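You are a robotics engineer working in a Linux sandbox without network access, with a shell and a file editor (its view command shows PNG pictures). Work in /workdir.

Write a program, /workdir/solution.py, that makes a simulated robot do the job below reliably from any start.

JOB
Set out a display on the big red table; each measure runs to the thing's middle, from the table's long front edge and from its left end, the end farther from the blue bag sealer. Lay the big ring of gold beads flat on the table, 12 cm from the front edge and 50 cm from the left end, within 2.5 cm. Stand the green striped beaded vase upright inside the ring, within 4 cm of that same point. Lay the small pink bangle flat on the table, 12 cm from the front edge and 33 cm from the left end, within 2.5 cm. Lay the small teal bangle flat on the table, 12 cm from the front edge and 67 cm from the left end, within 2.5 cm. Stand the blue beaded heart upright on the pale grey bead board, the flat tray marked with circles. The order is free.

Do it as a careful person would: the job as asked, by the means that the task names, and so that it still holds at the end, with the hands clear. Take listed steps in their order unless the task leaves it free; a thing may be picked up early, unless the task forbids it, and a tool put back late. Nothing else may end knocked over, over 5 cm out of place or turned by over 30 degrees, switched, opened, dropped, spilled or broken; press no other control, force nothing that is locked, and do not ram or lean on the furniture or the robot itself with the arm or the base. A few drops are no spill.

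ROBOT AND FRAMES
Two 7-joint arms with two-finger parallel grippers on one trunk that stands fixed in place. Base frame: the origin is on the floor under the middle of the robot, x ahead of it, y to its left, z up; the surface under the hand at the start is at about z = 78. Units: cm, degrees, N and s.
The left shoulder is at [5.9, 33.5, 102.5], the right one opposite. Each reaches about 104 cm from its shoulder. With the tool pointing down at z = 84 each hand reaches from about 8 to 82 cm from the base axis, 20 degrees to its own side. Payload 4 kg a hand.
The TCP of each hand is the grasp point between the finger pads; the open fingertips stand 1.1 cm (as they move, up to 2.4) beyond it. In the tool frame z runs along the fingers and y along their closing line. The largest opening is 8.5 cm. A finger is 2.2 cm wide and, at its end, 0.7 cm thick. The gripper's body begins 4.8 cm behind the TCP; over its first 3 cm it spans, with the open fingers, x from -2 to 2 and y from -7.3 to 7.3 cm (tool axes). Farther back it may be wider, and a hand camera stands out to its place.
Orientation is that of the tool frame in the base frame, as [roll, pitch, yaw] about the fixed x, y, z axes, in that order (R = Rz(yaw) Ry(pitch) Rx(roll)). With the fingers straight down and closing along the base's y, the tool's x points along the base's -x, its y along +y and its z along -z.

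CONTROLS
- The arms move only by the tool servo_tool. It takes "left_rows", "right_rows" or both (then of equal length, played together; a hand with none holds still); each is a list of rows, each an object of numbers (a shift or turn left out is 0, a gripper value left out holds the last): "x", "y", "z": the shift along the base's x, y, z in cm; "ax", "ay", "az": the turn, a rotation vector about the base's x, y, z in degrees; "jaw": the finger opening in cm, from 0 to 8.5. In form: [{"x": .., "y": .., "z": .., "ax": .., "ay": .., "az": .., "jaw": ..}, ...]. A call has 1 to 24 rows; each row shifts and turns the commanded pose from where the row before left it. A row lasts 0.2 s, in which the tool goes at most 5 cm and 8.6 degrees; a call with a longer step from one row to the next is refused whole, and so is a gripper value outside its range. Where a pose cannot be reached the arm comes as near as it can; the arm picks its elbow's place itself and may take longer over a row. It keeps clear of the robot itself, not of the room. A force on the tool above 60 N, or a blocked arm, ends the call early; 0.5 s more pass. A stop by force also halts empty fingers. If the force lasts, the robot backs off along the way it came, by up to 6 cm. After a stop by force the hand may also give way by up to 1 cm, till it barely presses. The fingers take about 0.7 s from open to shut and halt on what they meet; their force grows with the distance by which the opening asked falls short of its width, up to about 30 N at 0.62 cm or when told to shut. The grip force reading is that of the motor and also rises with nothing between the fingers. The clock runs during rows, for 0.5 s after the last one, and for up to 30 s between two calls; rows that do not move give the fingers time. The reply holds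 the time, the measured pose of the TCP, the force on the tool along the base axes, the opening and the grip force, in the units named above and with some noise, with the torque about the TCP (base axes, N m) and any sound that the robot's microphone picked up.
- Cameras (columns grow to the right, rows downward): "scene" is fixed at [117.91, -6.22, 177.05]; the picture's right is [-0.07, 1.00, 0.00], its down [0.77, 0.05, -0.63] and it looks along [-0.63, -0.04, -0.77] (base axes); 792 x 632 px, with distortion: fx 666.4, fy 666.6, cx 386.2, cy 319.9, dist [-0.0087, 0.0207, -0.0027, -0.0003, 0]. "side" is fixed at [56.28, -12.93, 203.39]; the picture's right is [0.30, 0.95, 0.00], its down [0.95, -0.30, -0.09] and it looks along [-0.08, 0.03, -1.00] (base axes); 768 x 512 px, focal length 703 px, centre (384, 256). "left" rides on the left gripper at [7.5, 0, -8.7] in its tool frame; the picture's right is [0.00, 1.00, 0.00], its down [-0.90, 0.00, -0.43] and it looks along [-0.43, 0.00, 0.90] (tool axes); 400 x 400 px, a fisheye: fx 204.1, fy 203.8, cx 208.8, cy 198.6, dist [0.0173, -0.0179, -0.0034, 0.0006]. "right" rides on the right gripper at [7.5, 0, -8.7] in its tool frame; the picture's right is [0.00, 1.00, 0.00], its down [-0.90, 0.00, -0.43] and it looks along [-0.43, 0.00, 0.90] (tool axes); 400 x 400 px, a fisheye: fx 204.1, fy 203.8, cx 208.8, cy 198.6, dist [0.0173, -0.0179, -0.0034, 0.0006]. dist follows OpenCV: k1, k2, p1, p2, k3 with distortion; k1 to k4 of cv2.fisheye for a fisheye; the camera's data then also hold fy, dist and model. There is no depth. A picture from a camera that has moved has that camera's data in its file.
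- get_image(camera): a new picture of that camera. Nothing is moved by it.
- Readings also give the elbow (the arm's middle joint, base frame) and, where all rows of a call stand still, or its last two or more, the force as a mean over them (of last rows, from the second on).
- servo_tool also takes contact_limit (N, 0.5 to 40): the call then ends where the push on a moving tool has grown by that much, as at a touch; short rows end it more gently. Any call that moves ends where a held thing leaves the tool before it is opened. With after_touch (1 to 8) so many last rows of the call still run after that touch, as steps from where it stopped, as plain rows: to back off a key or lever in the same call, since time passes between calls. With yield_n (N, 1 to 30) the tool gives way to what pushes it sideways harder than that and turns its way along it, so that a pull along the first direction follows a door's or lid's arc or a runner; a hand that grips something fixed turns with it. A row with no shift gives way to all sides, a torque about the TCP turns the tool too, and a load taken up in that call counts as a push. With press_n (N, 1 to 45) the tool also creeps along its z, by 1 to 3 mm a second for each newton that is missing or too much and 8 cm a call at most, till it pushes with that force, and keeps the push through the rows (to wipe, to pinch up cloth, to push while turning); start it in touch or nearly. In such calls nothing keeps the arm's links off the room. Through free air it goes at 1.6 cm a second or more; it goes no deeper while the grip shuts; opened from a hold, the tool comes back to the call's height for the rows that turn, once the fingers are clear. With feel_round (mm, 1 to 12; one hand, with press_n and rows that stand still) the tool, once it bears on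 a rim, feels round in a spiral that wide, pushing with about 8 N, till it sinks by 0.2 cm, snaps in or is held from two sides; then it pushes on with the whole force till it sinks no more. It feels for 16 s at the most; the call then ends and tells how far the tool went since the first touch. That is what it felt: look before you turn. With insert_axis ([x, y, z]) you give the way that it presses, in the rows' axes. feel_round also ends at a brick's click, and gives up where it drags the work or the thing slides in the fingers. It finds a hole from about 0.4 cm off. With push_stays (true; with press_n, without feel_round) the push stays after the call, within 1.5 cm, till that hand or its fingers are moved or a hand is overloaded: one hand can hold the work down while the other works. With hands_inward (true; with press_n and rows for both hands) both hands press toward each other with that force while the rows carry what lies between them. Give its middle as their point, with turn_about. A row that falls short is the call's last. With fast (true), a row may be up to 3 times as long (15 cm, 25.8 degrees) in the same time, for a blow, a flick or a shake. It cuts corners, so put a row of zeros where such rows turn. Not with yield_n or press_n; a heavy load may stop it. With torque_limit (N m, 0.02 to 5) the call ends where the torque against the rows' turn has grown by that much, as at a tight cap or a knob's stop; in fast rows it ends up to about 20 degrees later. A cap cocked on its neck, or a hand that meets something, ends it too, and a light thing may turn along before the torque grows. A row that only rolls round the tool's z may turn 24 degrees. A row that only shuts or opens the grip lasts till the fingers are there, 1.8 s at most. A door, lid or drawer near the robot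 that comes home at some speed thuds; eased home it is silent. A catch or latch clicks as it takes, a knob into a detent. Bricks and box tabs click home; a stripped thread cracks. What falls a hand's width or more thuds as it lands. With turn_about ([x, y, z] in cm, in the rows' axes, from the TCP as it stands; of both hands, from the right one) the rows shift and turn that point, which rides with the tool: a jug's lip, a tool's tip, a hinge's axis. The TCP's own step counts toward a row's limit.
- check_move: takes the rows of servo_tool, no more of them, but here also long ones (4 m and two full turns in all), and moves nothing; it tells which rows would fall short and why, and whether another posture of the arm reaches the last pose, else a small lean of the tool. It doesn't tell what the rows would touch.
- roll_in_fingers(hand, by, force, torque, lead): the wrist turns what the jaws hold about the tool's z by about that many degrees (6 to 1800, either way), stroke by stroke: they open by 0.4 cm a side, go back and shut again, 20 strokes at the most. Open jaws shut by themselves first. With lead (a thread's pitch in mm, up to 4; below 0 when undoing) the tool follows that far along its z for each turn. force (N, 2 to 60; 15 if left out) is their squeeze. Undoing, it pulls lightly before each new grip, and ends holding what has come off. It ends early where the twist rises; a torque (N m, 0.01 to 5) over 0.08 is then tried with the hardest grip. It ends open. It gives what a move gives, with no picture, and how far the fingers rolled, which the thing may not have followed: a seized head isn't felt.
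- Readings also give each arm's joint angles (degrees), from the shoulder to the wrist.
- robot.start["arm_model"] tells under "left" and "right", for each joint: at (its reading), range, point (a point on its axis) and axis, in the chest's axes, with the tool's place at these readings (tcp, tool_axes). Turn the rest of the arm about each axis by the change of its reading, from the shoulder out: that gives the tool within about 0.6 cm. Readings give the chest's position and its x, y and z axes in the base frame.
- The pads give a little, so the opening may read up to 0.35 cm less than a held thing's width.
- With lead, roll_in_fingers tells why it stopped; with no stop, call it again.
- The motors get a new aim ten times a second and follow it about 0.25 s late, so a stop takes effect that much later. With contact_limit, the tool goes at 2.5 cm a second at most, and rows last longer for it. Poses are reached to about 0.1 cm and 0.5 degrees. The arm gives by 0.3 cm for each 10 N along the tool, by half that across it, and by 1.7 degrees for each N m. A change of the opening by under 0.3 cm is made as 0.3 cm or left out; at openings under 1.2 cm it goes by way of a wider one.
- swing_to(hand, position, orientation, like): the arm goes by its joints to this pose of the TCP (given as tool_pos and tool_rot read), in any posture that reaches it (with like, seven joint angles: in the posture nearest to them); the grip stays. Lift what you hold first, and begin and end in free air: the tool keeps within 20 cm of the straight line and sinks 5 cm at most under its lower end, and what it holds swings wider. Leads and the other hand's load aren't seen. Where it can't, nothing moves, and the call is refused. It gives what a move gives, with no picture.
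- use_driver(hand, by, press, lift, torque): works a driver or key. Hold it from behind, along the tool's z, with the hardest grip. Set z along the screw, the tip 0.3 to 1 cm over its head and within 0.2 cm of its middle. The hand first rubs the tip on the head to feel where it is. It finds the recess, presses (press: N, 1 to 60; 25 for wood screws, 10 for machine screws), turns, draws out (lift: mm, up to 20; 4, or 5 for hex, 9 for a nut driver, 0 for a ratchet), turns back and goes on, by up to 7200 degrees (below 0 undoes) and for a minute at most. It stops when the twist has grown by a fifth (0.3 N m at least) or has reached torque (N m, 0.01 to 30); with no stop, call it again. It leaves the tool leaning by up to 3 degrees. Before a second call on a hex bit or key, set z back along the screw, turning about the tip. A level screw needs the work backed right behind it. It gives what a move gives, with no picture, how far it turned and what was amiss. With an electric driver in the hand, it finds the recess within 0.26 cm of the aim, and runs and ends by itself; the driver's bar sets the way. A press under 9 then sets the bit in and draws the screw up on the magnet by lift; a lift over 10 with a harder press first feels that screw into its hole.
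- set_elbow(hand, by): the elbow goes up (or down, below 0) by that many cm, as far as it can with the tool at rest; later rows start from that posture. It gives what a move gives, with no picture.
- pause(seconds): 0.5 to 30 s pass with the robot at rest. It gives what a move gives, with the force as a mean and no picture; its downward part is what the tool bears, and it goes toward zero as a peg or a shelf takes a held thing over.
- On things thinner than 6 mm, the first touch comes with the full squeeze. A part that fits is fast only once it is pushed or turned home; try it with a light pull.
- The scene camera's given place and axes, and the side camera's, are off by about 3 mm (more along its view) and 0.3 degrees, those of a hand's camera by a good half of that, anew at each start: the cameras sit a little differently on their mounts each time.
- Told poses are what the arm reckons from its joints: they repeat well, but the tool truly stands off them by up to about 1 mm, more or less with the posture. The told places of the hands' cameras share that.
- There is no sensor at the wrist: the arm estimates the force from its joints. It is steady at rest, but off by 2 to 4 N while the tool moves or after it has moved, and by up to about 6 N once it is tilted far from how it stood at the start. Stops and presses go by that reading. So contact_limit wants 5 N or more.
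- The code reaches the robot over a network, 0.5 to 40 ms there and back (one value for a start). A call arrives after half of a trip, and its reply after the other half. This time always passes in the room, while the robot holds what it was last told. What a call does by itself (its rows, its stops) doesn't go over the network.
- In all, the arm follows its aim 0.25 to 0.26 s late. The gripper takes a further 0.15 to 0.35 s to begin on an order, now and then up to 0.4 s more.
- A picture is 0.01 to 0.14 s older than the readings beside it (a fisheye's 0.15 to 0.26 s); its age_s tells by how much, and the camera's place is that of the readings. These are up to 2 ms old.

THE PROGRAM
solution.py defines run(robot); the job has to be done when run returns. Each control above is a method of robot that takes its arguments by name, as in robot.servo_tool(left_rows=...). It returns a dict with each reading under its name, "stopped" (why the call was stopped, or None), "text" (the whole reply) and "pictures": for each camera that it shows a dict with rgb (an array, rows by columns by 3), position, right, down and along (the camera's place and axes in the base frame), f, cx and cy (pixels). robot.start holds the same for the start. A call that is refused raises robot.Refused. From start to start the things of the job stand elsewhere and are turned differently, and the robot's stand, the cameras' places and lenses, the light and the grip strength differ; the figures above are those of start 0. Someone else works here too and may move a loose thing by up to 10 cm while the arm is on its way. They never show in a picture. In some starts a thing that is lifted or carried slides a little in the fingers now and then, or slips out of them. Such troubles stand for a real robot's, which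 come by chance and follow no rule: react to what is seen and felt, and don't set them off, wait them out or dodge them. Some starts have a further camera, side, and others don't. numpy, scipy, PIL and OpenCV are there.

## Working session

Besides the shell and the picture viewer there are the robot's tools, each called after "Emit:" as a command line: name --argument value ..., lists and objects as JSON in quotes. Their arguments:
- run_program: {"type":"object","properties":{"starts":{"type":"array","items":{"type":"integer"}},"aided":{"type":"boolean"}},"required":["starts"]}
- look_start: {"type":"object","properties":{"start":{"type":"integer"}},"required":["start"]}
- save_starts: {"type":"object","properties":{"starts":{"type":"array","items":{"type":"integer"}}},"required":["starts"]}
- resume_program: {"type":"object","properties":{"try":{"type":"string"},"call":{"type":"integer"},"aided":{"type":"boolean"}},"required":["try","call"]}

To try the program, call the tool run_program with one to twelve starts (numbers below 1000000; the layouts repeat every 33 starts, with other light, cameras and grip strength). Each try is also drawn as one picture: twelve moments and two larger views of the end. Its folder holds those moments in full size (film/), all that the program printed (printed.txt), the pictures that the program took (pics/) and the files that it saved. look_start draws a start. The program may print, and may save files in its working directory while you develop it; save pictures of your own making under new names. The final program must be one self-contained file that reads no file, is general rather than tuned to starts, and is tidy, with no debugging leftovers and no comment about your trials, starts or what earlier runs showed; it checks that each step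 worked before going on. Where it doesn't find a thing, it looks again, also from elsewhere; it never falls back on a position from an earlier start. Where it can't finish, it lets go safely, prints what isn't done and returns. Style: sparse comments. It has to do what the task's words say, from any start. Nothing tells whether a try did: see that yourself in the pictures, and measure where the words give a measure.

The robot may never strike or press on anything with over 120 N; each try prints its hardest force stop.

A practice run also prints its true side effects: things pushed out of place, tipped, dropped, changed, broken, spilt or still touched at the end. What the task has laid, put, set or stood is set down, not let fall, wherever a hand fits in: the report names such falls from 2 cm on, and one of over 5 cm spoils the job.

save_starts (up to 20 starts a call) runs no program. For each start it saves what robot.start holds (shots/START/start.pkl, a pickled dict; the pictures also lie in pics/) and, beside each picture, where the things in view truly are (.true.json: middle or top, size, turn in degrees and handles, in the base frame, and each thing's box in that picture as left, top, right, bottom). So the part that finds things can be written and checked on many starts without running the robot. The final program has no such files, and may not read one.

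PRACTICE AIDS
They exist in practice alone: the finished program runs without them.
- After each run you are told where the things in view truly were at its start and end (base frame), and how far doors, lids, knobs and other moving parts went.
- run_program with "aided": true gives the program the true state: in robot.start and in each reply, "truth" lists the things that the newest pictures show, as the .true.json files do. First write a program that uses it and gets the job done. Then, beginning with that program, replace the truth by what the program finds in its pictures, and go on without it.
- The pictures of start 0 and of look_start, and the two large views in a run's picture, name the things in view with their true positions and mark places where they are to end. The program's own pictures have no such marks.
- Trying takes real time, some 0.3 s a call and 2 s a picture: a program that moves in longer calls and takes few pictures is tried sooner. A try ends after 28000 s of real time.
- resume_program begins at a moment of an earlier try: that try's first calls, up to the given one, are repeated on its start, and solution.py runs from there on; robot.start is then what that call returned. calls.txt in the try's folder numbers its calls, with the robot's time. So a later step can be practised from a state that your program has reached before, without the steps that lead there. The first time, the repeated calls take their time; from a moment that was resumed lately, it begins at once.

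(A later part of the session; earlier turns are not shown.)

View /workdir/runs/044_start372/film.png

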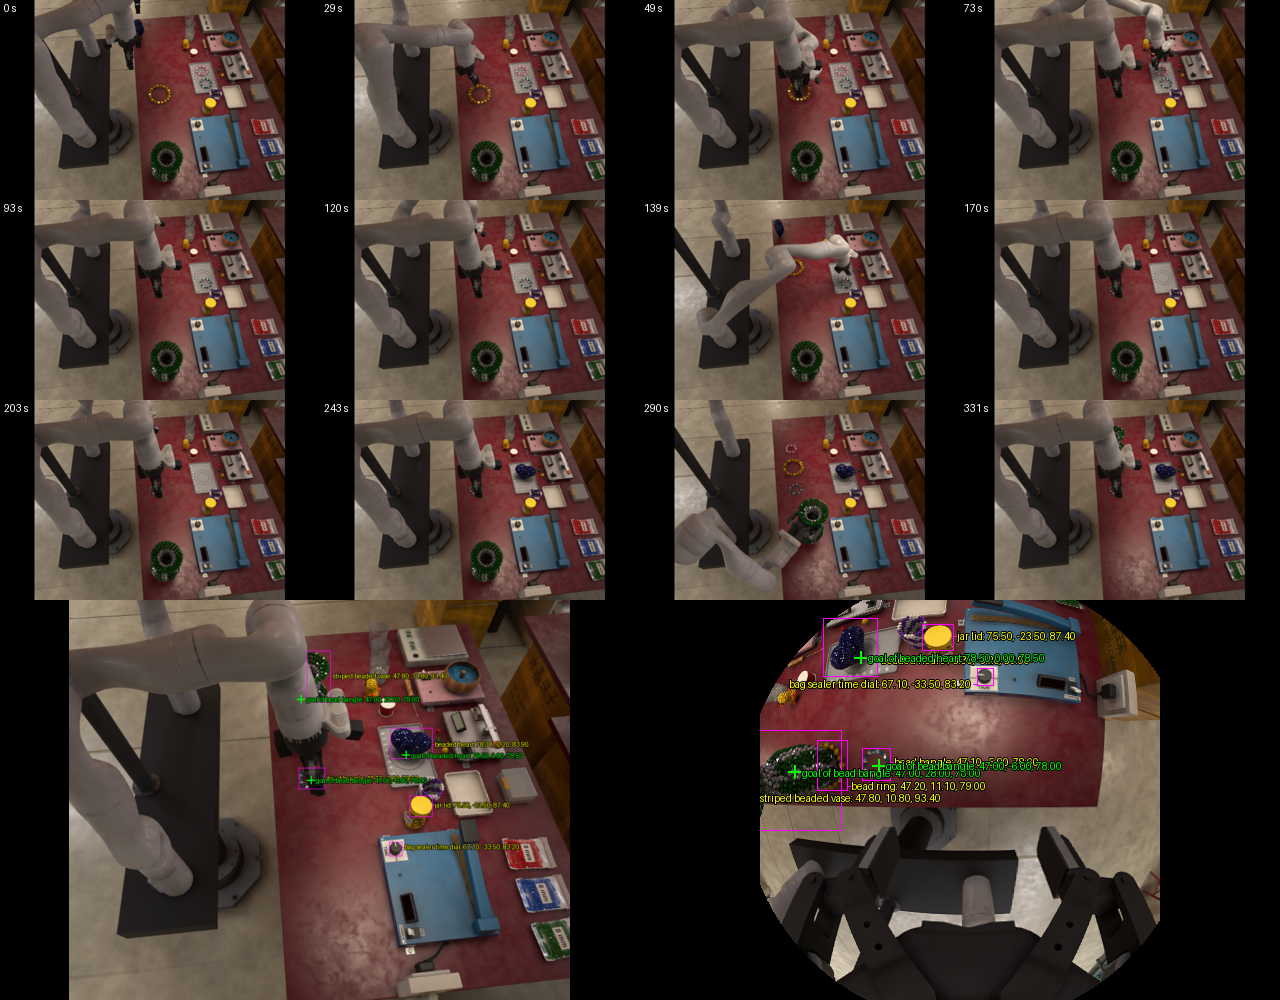

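Emit:
run_program --starts '[352,353,354,355,356,357,358,359,360,361,362]'

```text
start 352: the program ran to its end; ended at 322 s after 206 calls; force stops 0; side effects: none; picture: runs/045_start352/film.png
truly, at the start (base frame, cm): bead ring middle [50.0, -28.4, 79.0], turned -119.0 degrees; threading table front edge top [47.5, -14.0, 78.0], turned -90.0 degrees; striped beaded vase middle [50.1, -70.8, 93.4], turned 1.0 degrees; bead bangle middle [70.4, -5.0, 79.1], turned -90.0 degrees; bead bangle middle [70.9, -15.0, 79.1], turned -90.0 degrees; beaded heart middle [56.5, 41.4, 83.4], turned 146.0 degrees; bead board top [70.4, -10.0, 78.5], turned -90.0 degrees; jar lid middle [67.4, -33.5, 87.4], turned -90.0 degrees; screw-top jar middle [67.4, -33.5, 82.9], turned -90.0 degrees; bag sealer time dial middle [67.1, -43.5, 83.2], turned to 0.0 degrees (shut 0.0, open 180.0); beaded pen pot middle [72.4, -27.0, 82.3], turned -90.0 degrees; beaded duck middle [63.3, 16.5, 81.7], turned -110.0 degrees; thread spool middle [67.4, 9.0, 80.2], turned -90.0 degrees; bead cup middle [67.4, 25.0, 81.8], turned -90.0 degrees; bead board middle [70.4, -10.0, 78.6], turned -90.0 degrees; bead cup middle [69.4, 34.0, 81.8], turned -90.0 degrees
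truly, at the end (base frame, cm): bead ring middle [47.3, 1.2, 79.0], turned -83.0 degrees; threading table front edge top [47.5, -14.0, 78.0], turned -90.0 degrees; striped beaded vase middle [47.0, 1.4, 93.4], turned 81.0 degrees; bead bangle middle [47.3, 18.2, 78.6], turned -58.0 degrees; bead bangle middle [47.2, -15.8, 78.6], turned -95.0 degrees; beaded heart middle [70.4, -10.0, 83.9], turned 146.0 degrees; bead board top [70.6, -10.3, 78.5], turned -90.0 degrees; jar lid middle [67.4, -33.5, 87.4], turned -90.0 degrees; screw-top jar middle [67.4, -33.5, 82.9], turned -90.0 degrees; bag sealer time dial middle [67.1, -43.5, 83.2], turned to 0.0 degrees (shut 0.0, open 180.0); bead cup middle [67.4, 25.0, 81.8], turned -90.0 degrees; beaded duck middle [63.3, 16.5, 81.7], turned -110.0 degrees; bead cup middle [69.4, 34.0, 81.8], turned -90.0 degrees
truly, parts that move: bag sealer time dial turns from 0 (shut) to 180 (open) degrees: 0 at the start, 0 to 0 on the way, 0 at the end; bag sealer power switch turns from -28 (shut) to 28 (open) degrees: -28 at the start, -28 to -28 on the way, -28 at the end; bag sealer arm turns from -13 (shut) to 0 (open) degrees: -13 at the start, -13 to -13 on the way, -13 at the end; counting scale tare button slides from 0 (shut) to 2 (open) mm: -0 at the start, -0 to -0 on the way, -0 at the end; bead spinner power switch turns from -28 (shut) to 28 (open) degrees: -28 at the start, -28 to -28 on the way, -28 at the end
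The display is set out.

start 353: the program ran to its end; ended at 313 s after 199 calls; force stops 0; side effects: none; picture: runs/045_start353/film.png
truly, at the start (base frame, cm): bead ring middle [57.0, -30.8, 79.0], turned 149.0 degrees; threading table front edge top [47.5, -14.0, 78.0], turned -90.0 degrees; striped beaded vase middle [56.4, -59.6, 93.4], turned -164.0 degrees; bead bangle middle [78.2, -5.0, 79.1], turned -90.0 degrees; bead bangle middle [78.7, -15.0, 79.1], turned -90.0 degrees; beaded heart middle [58.7, 39.5, 83.4], turned -32.0 degrees; bead board top [78.2, -10.0, 78.5], turned -90.0 degrees; jar lid middle [75.2, -33.5, 87.4], turned -90.0 degrees; bag sealer time dial middle [67.1, -43.5, 83.2], turned to 0.0 degrees (shut 0.0, open 180.0)
truly, at the end (base frame, cm): bead ring middle [47.0, 1.0, 79.0], turned -179.0 degrees; threading table front edge top [47.5, -14.0, 78.0], turned -90.0 degrees; striped beaded vase middle [47.0, 1.2, 93.4], turned -98.0 degrees; bead bangle middle [47.2, 18.0, 78.6], turned -81.0 degrees; bead bangle middle [47.0, -15.9, 78.6], turned -88.0 degrees; beaded heart middle [77.8, -9.7, 83.9], turned -32.0 degrees; bead board top [77.8, -9.5, 78.5], turned -90.0 degrees; jar lid middle [75.2, -33.5, 87.4], turned -90.0 degrees; bag sealer time dial middle [67.1, -43.5, 83.2], turned to 0.0 degrees (shut 0.0, open 180.0)
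truly, parts that move: bag sealer time dial turns from 0 (shut) to 180 (open) degrees: 0 at the start, 0 to 0 on the way, 0 at the end; bag sealer power switch turns from -28 (shut) to 28 (open) degrees: -28 at the start, -28 to -28 on the way, -28 at the end; bag sealer arm turns from -13 (shut) to 0 (open) degrees: -13 at the start, -13 to -13 on the way, -13 at the end; bead gauge power switch turns from -28 (shut) to 28 (open) degrees: -28 at the start, -28 to -28 on the way, -28 at the end; bead spinner power switch turns from -28 (shut) to 28 (open) degrees: -28 at the start, -28 to -28 on the way, -28 at the end; counting scale tare button slides from 0 (shut) to 2 (open) mm: -0 at the start, -0 to -0 on the way, -0 at the end
The display is set out.

start 354: the program ran to its end; ended at 356 s after 241 calls; force stops 0; side effects: none; picture: runs/045_start354/film.png
truly, at the start (base frame, cm): bead ring middle [55.1, -20.1, 79.0], turned -104.0 degrees; threading table front edge top [57.5, -9.0, 78.0], turned -90.0 degrees; striped beaded vase middle [62.1, -53.3, 93.4], turned -84.0 degrees; bead bangle middle [80.8, 0.0, 79.1], turned -90.0 degrees; bead bangle middle [81.3, -10.0, 79.1], turned -90.0 degrees; beaded heart middle [50.9, 37.2, 83.4], turned 125.0 degrees; bead board top [80.8, -5.0, 78.5], turned -90.0 degrees; jar lid middle [77.8, -28.5, 87.4], turned -90.0 degrees; screw-top jar middle [77.8, -28.5, 82.9], turned -90.0 degrees; bag sealer time dial middle [77.1, -38.5, 83.2], turned to 0.0 degrees (shut 0.0, open 180.0); beaded pen pot middle [82.8, -22.0, 82.3], turned -90.0 degrees; beaded duck middle [73.7, 21.5, 81.7], turned -110.0 degrees; thread spool middle [77.8, 14.0, 80.2], turned -90.0 degrees
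truly, at the end (base frame, cm): bead ring middle [57.0, 6.4, 79.0], turned -82.0 degrees; threading table front edge top [57.5, -9.0, 78.0], turned -90.0 degrees; striped beaded vase middle [57.3, 6.9, 93.4], turned -26.0 degrees; bead bangle middle [57.0, 23.4, 78.6], turned -76.0 degrees; bead bangle middle [57.0, -10.6, 78.6], turned -89.0 degrees; beaded heart middle [80.8, -4.8, 83.9], turned 153.0 degrees; bead board top [80.8, -5.0, 78.5], turned -90.0 degrees; jar lid middle [77.8, -28.5, 87.4], turned -90.0 degrees
truly, parts that move: bag sealer time dial turns from 0 (shut) to 180 (open) degrees: 0 at the start, 0 to 0 on the way, 0 at the end; bag sealer power switch turns from -28 (shut) to 28 (open) degrees: -28 at the start, -28 to -28 on the way, -28 at the end; bag sealer arm turns from -13 (shut) to 0 (open) degrees: -13 at the start, -13 to -13 on the way, -13 at the end; counting scale tare button slides from 0 (shut) to 2 (open) mm: -0 at the start, -0 to -0 on the way, -0 at the end; bead spinner power switch turns from -28 (shut) to 28 (open) degrees: -28 at the start, -28 to -28 on the way, -28 at the end
The display is set out.

start 355: the program ran to its end; ended at 304 s after 202 calls; force stops 0; side effects: none; picture: runs/045_start355/film.png
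truly, at the start (base frame, cm): bead ring middle [55.6, -17.8, 79.0], turned -20.0 degrees; threading table front edge top [47.5, -9.0, 78.0], turned -90.0 degrees; striped beaded vase middle [46.2, -42.5, 93.4], turned -116.0 degrees; bead bangle middle [79.3, 0.0, 79.1], turned -90.0 degrees; bead bangle middle [79.8, -10.0, 79.1], turned -90.0 degrees; beaded heart middle [46.1, 37.3, 83.4], turned -51.0 degrees; bead board top [79.3, -5.0, 78.5], turned -90.0 degrees; jar lid middle [76.3, -28.5, 87.4], turned -90.0 degrees; beaded duck middle [72.2, 21.5, 81.7], turned -110.0 degrees; bag sealer time dial middle [67.1, -38.5, 83.2], turned to 0.0 degrees (shut 0.0, open 180.0); screw-top jar middle [76.3, -28.5, 82.9], turned -90.0 degrees; thread spool middle [76.3, 14.0, 80.2], turned -90.0 degrees; bead cup middle [76.3, 30.0, 81.8], turned -90.0 degrees
truly, at the end (base frame, cm): bead ring middle [47.5, 5.5, 79.0], turned 4.0 degrees; threading table front edge top [47.5, -9.0, 78.0], turned -90.0 degrees; striped beaded vase middle [47.5, 5.7, 93.4], turned -61.0 degrees; bead bangle middle [47.4, 22.7, 78.6], turned -84.0 degrees; bead bangle middle [47.1, -11.3, 78.6], turned -85.0 degrees; beaded heart middle [78.8, -4.4, 83.9], turned -27.0 degrees; bead board top [79.3, -5.0, 78.5], turned -90.0 degrees; bag sealer time dial middle [67.1, -38.5, 83.2], turned to 0.0 degrees (shut 0.0, open 180.0); jar lid middle [76.3, -28.5, 87.4], turned -90.0 degrees
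truly, parts that move: bag sealer time dial turns from 0 (shut) to 180 (open) degrees: 0 at the start, 0 to 0 on the way, 0 at the end; bag sealer arm turns from -13 (shut) to 0 (open) degrees: -13 at the start, -13 to -13 on the way, -13 at the end; bag sealer power switch turns from -28 (shut) to 28 (open) degrees: -28 at the start, -28 to -28 on the way, -28 at the end; bead gauge power switch turns from -28 (shut) to 28 (open) degrees: -28 at the start, -28 to -28 on the way, -28 at the end; bead spinner power switch turns from -28 (shut) to 28 (open) degrees: -28 at the start, -28 to -28 on the way, -28 at the end; counting scale tare button slides from 0 (shut) to 2 (open) mm: -0 at the start, -0 to -0 on the way, -0 at the end
The display is set out.

start 356: the program ran to its end; ended at 358 s after 232 calls; force stops 0; side effects: none; picture: runs/045_start356/film.png
truly, at the start (base frame, cm): bead ring middle [53.5, -20.1, 79.0], turned -167.0 degrees; threading table front edge top [47.5, -9.0, 78.0], turned -90.0 degrees; striped beaded vase middle [49.6, -39.7, 93.4], turned -109.0 degrees; bead bangle middle [79.6, 0.0, 79.1], turned -90.0 degrees; bead bangle middle [80.1, -10.0, 79.1], turned -90.0 degrees; beaded heart middle [42.5, 39.9, 83.4], turned -125.0 degrees; bead board top [79.6, -5.0, 78.5], turned -90.0 degrees; beaded duck middle [72.5, 21.6, 81.7], turned -110.0 degrees; bag sealer time dial middle [67.1, -38.5, 83.2], turned to 0.0 degrees (shut 0.0, open 180.0); jar lid middle [76.6, -28.5, 87.4], turned -90.0 degrees; thread spool middle [76.6, 14.0, 80.2], turned -90.0 degrees; bead cup middle [76.6, 30.0, 81.8], turned -90.0 degrees
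truly, at the end (base frame, cm): bead ring middle [46.8, 6.5, 79.0], turned -136.0 degrees; threading table front edge top [47.5, -9.0, 78.0], turned -90.0 degrees; striped beaded vase middle [47.2, 6.4, 93.4], turned -57.0 degrees; bead bangle middle [47.0, 23.5, 78.6], turned -68.0 degrees; bead bangle middle [47.2, -10.9, 78.6], turned -101.0 degrees; beaded heart middle [79.1, -4.6, 83.9], turned -159.0 degrees; bead board top [79.6, -5.0, 78.5], turned -90.0 degrees; bag sealer time dial middle [67.1, -38.5, 83.2], turned to 0.0 degrees (shut 0.0, open 180.0); jar lid middle [76.6, -28.5, 87.4], turned -90.0 degrees
truly, parts that move: bag sealer time dial turns from 0 (shut) to 180 (open) degrees: 0 at the start, 0 to 0 on the way, 0 at the end; bead spinner power switch turns from -28 (shut) to 28 (open) degrees: -28 at the start, -28 to -28 on the way, -28 at the end; bead gauge power switch turns from -28 (shut) to 28 (open) degrees: -28 at the start, -28 to -28 on the way, -28 at the end; counting scale tare button slides from 0 (shut) to 2 (open) mm: -0 at the start, -0 to -0 on the way, -0 at the end; bag sealer power switch turns from -28 (shut) to 28 (open) degrees: -28 at the start, -28 to -28 on the way, -28 at the end; bag sealer arm turns from -13 (shut) to 0 (open) degrees: -13 at the start, -13 to -13 on the way, -13 at the end
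the teal slipped
The display is set out.

start 357: the program ran to its end; ended at 310 s after 204 calls; force stops 0; side effects: none; picture: runs/045_start357/film.png
truly, at the start (base frame, cm): bead ring middle [47.3, -17.5, 79.0], turned -45.0 degrees; threading table front edge top [52.5, -14.0, 78.0], turned -90.0 degrees; striped beaded vase middle [62.4, -49.6, 93.4], turned 5.0 degrees; bead bangle middle [77.6, -5.0, 79.1], turned -90.0 degrees; bead bangle middle [78.1, -15.0, 79.1], turned -90.0 degrees; beaded heart middle [49.3, 29.5, 83.4], turned -168.0 degrees; bead board top [77.6, -10.0, 78.5], turned -90.0 degrees; jar lid middle [74.6, -33.5, 87.4], turned -90.0 degrees; screw-top jar middle [74.6, -33.5, 82.9], turned -90.0 degrees; bag sealer time dial middle [72.1, -43.5, 83.2], turned to 0.0 degrees (shut 0.0, open 180.0); beaded pen pot middle [79.6, -27.0, 82.3], turned -90.0 degrees
truly, at the end (base frame, cm): bead ring middle [52.2, 1.2, 79.0], turned -29.0 degrees; threading table front edge top [52.5, -14.0, 78.0], turned -90.0 degrees; striped beaded vase middle [52.2, 2.1, 93.4], turned 58.0 degrees; bead bangle middle [52.3, 18.0, 78.6], turned -71.0 degrees; bead bangle middle [52.1, -16.1, 78.6], turned -90.0 degrees; beaded heart middle [77.3, -10.1, 83.9], turned -162.0 degrees; bead board top [77.6, -10.0, 78.5], turned -90.0 degrees; jar lid middle [74.6, -33.5, 87.4], turned -90.0 degrees
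truly, parts that move: bag sealer time dial turns from 0 (shut) to 180 (open) degrees: 0 at the start, 0 to 0 on the way, 0 at the end; bag sealer power switch turns from -28 (shut) to 28 (open) degrees: -28 at the start, -28 to -28 on the way, -28 at the end; bead gauge power switch turns from -28 (shut) to 28 (open) degrees: -28 at the start, -28 to -28 on the way, -28 at the end; counting scale tare button slides from 0 (shut) to 2 (open) mm: -0 at the start, -0 to -0 on the way, -0 at the end; bead spinner power switch turns from -28 (shut) to 28 (open) degrees: -28 at the start, -28 to -28 on the way, -28 at the end; bag sealer arm turns from -13 (shut) to 0 (open) degrees: -13 at the start, -13 to -13 on the way, -13 at the end
The display is set out.

start 358: the program ran to its end; ended at 314 s after 203 calls; force stops 0; side effects: none; picture: runs/045_start358/film.png
truly, at the start (base frame, cm): bead ring middle [47.7, -24.0, 79.0], turned 92.0 degrees; threading table front edge top [52.5, -14.0, 78.0], turned -90.0 degrees; striped beaded vase middle [60.1, -58.8, 93.4], turned 68.0 degrees; bead bangle middle [76.1, -5.0, 79.1], turned -90.0 degrees; bead bangle middle [76.6, -15.0, 79.1], turned -90.0 degrees; beaded heart middle [44.0, 39.0, 83.4], turned -85.0 degrees; bead board top [76.1, -10.0, 78.5], turned -90.0 degrees; jar lid middle [73.1, -33.5, 87.4], turned -90.0 degrees; screw-top jar middle [73.1, -33.5, 82.9], turned -90.0 degrees
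truly, at the end (base frame, cm): bead ring middle [51.9, 0.8, 79.0], turned 117.0 degrees; threading table front edge top [52.5, -14.0, 78.0], turned -90.0 degrees; striped beaded vase middle [51.8, 1.3, 93.4], turned 121.0 degrees; bead bangle middle [51.7, 18.0, 78.6], turned -83.0 degrees; bead bangle middle [51.7, -16.0, 78.6], turned -90.0 degrees; beaded heart middle [75.9, -9.9, 83.9], turned 147.0 degrees; bead board top [76.1, -10.0, 78.5], turned -90.0 degrees; jar lid middle [73.1, -33.5, 87.4], turned -90.0 degrees
truly, parts that move: bag sealer power switch turns from -28 (shut) to 28 (open) degrees: -28 at the start, -28 to -28 on the way, -28 at the end; bag sealer time dial turns from 0 (shut) to 180 (open) degrees: 0 at the start, 0 to 0 on the way, 0 at the end; counting scale tare button slides from 0 (shut) to 2 (open) mm: -0 at the start, -0 to -0 on the way, -0 at the end; bag sealer arm turns from -13 (shut) to 0 (open) degrees: -13 at the start, -13 to -13 on the way, -13 at the end
The display is set out.

start 359: the program ran to its end; ended at 297 s after 195 calls; force stops 0; side effects: none; picture: runs/045_start359/film.png
truly, at the start (base frame, cm): bead ring middle [43.2, -20.2, 79.0], turned 18.0 degrees; threading table front edge top [47.5, -9.0, 78.0], turned -90.0 degrees; striped beaded vase middle [54.6, -58.0, 93.4], turned -176.0 degrees; bead bangle middle [75.0, 3.5, 79.1], turned -90.0 degrees; bead bangle middle [75.5, -6.5, 79.1], turned -90.0 degrees; beaded heart middle [47.8, 36.4, 83.4], turned -49.0 degrees; bead board top [75.0, -1.5, 78.5], turned -90.0 degrees; jar lid middle [72.0, -25.0, 87.4], turned -90.0 degrees; screw-top jar middle [72.0, -25.0, 82.9], turned -90.0 degrees; bag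 sealer time dial middle [67.1, -38.5, 83.2], turned to 0.0 degrees (shut 0.0, open 180.0)
truly, at the end (base frame, cm): bead ring middle [47.3, 6.3, 79.0], turned 44.0 degrees; threading table front edge top [47.5, -9.0, 78.0], turned -90.0 degrees; striped beaded vase middle [47.4, 7.3, 93.4], turned -105.0 degrees; bead bangle middle [47.1, 23.1, 78.6], turned -62.0 degrees; bead bangle middle [47.2, -10.5, 78.6], turned -93.0 degrees; beaded heart middle [74.3, -1.5, 83.9], turned -27.0 degrees; bead board top [75.0, -1.5, 78.5], turned -90.0 degrees; jar lid middle [72.0, -25.0, 87.4], turned -90.0 degrees; bag sealer time dial middle [67.1, -38.5, 83.2], turned to 0.0 degrees (shut 0.0, open 180.0); beaded duck middle [67.9, 25.1, 81.7], turned -110.0 degrees
truly, parts that move: bag sealer time dial turns from 0 (shut) to 180 (open) degrees: 0 at the start, 0 to 0 on the way, 0 at the end; bag sealer power switch turns from -28 (shut) to 28 (open) degrees: -28 at the start, -28 to -28 on the way, -28 at the end; bag sealer arm turns from -13 (shut) to 0 (open) degrees: -13 at the start, -13 to -13 on the way, -13 at the end; bead gauge power switch turns from -28 (shut) to 28 (open) degrees: -28 at the start, -28 to -28 on the way, -28 at the end; counting scale tare button slides from 0 (shut) to 2 (open) mm: -0 at the start, -0 to -0 on the way, -0 at the end; bead spinner power switch turns from -28 (shut) to 28 (open) degrees: -28 at the start, -28 to -28 on the way, -28 at the end
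The display is set out.

start 360: the program ran to its end; ended at 325 s after 210 calls; force stops 0; side effects: none; picture: runs/045_start360/film.png
truly, at the start (base frame, cm): bead ring middle [46.9, -22.3, 79.0], turned 36.0 degrees; threading table front edge top [52.5, -9.0, 78.0], turned -90.0 degrees; striped beaded vase middle [46.0, -49.8, 93.4], turned 74.0 degrees; bead bangle middle [76.9, 0.0, 79.1], turned -90.0 degrees; bead bangle middle [77.4, -10.0, 79.1], turned -90.0 degrees; beaded heart middle [53.4, 35.8, 83.4], turned -21.0 degrees; bead board top [76.9, -5.0, 78.5], turned -90.0 degrees; beaded duck middle [69.8, 21.5, 81.7], turned -110.0 degrees; thread spool middle [73.9, 14.0, 80.2], turned -90.0 degrees; jar lid middle [73.9, -28.5, 87.4], turned -90.0 degrees; bead cup middle [73.9, 30.0, 81.8], turned -90.0 degrees
truly, at the end (base frame, cm): bead ring middle [52.0, 6.3, 79.0], turned 61.0 degrees; threading table front edge top [52.5, -9.0, 78.0], turned -90.0 degrees; striped beaded vase middle [52.5, 6.7, 93.4], turned 123.0 degrees; bead bangle middle [51.9, 23.3, 78.6], turned -61.0 degrees; bead bangle middle [52.0, -10.6, 78.6], turned -85.0 degrees; beaded heart middle [76.8, -4.9, 83.9], turned -27.0 degrees; bead board top [77.1, -5.1, 78.5], turned -90.0 degrees; jar lid middle [73.9, -28.5, 87.4], turned -90.0 degrees
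truly, parts that move: bag sealer time dial turns from 0 (shut) to 180 (open) degrees: 0 at the start, 0 to 0 on the way, 0 at the end; bag sealer power switch turns from -28 (shut) to 28 (open) degrees: -28 at the start, -28 to -28 on the way, -28 at the end; counting scale tare button slides from 0 (shut) to 2 (open) mm: -0 at the start, -0 to -0 on the way, -0 at the end; bead spinner power switch turns from -28 (shut) to 28 (open) degrees: -28 at the start, -28 to -28 on the way, -28 at the end; bead gauge power switch turns from -28 (shut) to 28 (open) degrees: -28 at the start, -28 to -28 on the way, -28 at the end
The display is set out.

start 361: the program ran to its end; ended at 327 s after 208 calls; force stops 0; side effects: none; picture: runs/045_start361/film.png
truly, at the start (base frame, cm): bead ring middle [48.2, -7.8, 79.0], turned 3.0 degrees; threading table front edge top [47.5, -9.0, 78.0], turned -90.0 degrees; striped beaded vase middle [53.8, -61.2, 93.4], turned -48.0 degrees; bead bangle middle [78.2, 0.0, 79.1], turned -90.0 degrees; bead bangle middle [78.7, -10.0, 79.1], turned -90.0 degrees; beaded heart middle [54.1, 46.5, 83.4], turned 174.0 degrees; bead board top [78.2, -5.0, 78.5], turned -90.0 degrees; jar lid middle [75.2, -28.5, 87.4], turned -90.0 degrees; bag sealer time dial middle [67.1, -38.5, 83.2], turned to 0.0 degrees (shut 0.0, open 180.0)
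truly, at the end (base frame, cm): bead ring middle [46.8, 6.1, 79.0], turned 15.0 degrees; threading table front edge top [47.5, -9.0, 78.0], turned -90.0 degrees; striped beaded vase middle [47.1, 6.3, 93.4], turned 26.0 degrees; bead bangle middle [46.7, 23.4, 78.6], turned -72.0 degrees; bead bangle middle [46.9, -10.6, 78.6], turned -82.0 degrees; beaded heart middle [77.8, -4.9, 83.9], turned 152.0 degrees; bead board top [78.2, -5.0, 78.5], turned -90.0 degrees; bag sealer time dial middle [67.1, -38.5, 83.2], turned to 0.0 degrees (shut 0.0, open 180.0); jar lid middle [75.2, -28.5, 87.4], turned -90.0 degrees
truly, parts that move: bag sealer time dial turns from 0 (shut) to 180 (open) degrees: 0 at the start, 0 to 0 on the way, 0 at the end; bag sealer power switch turns from -28 (shut) to 28 (open) degrees: -28 at the start, -28 to -28 on the way, -28 at the end; bead gauge power switch turns from -28 (shut) to 28 (open) degrees: -28 at the start, -28 to -28 on the way, -28 at the end; bead spinner power switch turns from -28 (shut) to 28 (open) degrees: -28 at the start, -28 to -28 on the way, -28 at the end; counting scale tare button slides from 0 (shut) to 2 (open) mm: -0 at the start, -0 to -0 on the way, -0 at the end; bag sealer arm turns from -13 (shut) to 0 (open) degrees: -13 at the start, -13 to -13 on the way, -13 at the end
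The display is set out.

start 362: the program ran to its end; ended at 298 s after 198 calls; force stops 0; side effects: none; picture: runs/045_start362/film.png
truly, at the start (base frame, cm): bead ring middle [55.2, -13.9, 79.0], turned 42.0 degrees; threading table front edge top [52.5, -9.0, 78.0], turned -90.0 degrees; striped beaded vase middle [45.7, -41.6, 93.4], turned -178.0 degrees; bead bangle middle [75.9, 0.0, 79.1], turned -90.0 degrees; bead bangle middle [76.4, -10.0, 79.1], turned -90.0 degrees; beaded heart middle [51.8, 42.5, 83.4], turned 155.0 degrees; bead board top [75.9, -5.0, 78.5], turned -90.0 degrees; jar lid middle [72.9, -28.5, 87.4], turned -90.0 degrees; beaded duck middle [68.8, 21.6, 81.7], turned -110.0 degrees; screw-top jar middle [72.9, -28.5, 82.9], turned -90.0 degrees; bag sealer time dial middle [72.1, -38.5, 83.2], turned to 0.0 degrees (shut 0.0, open 180.0); beaded pen pot middle [77.9, -22.0, 82.3], turned -90.0 degrees; bead cup middle [72.9, 30.0, 81.8], turned -90.0 degrees; thread spool middle [72.9, 14.0, 80.2], turned -90.0 degrees
truly, at the end (base frame, cm): bead ring middle [52.1, 6.5, 79.0], turned 61.0 degrees; threading table front edge top [52.5, -9.0, 78.0], turned -90.0 degrees; striped beaded vase middle [52.2, 6.8, 93.4], turned -126.0 degrees; bead bangle middle [52.1, 23.2, 78.6], turned -71.0 degrees; bead bangle middle [51.9, -10.8, 78.6], turned -84.0 degrees; beaded heart middle [75.3, -5.0, 83.9], turned 151.0 degrees; bead board top [75.9, -5.0, 78.5], turned -90.0 degrees; jar lid middle [72.9, -28.5, 87.4], turned -90.0 degrees
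truly, parts that move: bag sealer time dial turns from 0 (shut) to 180 (open) degrees: 0 at the start, 0 to 0 on the way, 0 at the end; counting scale tare button slides from 0 (shut) to 2 (open) mm: -0 at the start, -0 to -0 on the way, -0 at the end; bead spinner power switch turns from -28 (shut) to 28 (open) degrees: -28 at the start, -28 to -28 on the way, -28 at the end; bag sealer power switch turns from -28 (shut) to 28 (open) degrees: -28 at the start, -28 to -28 on the way, -28 at the end
The display is set out.
```

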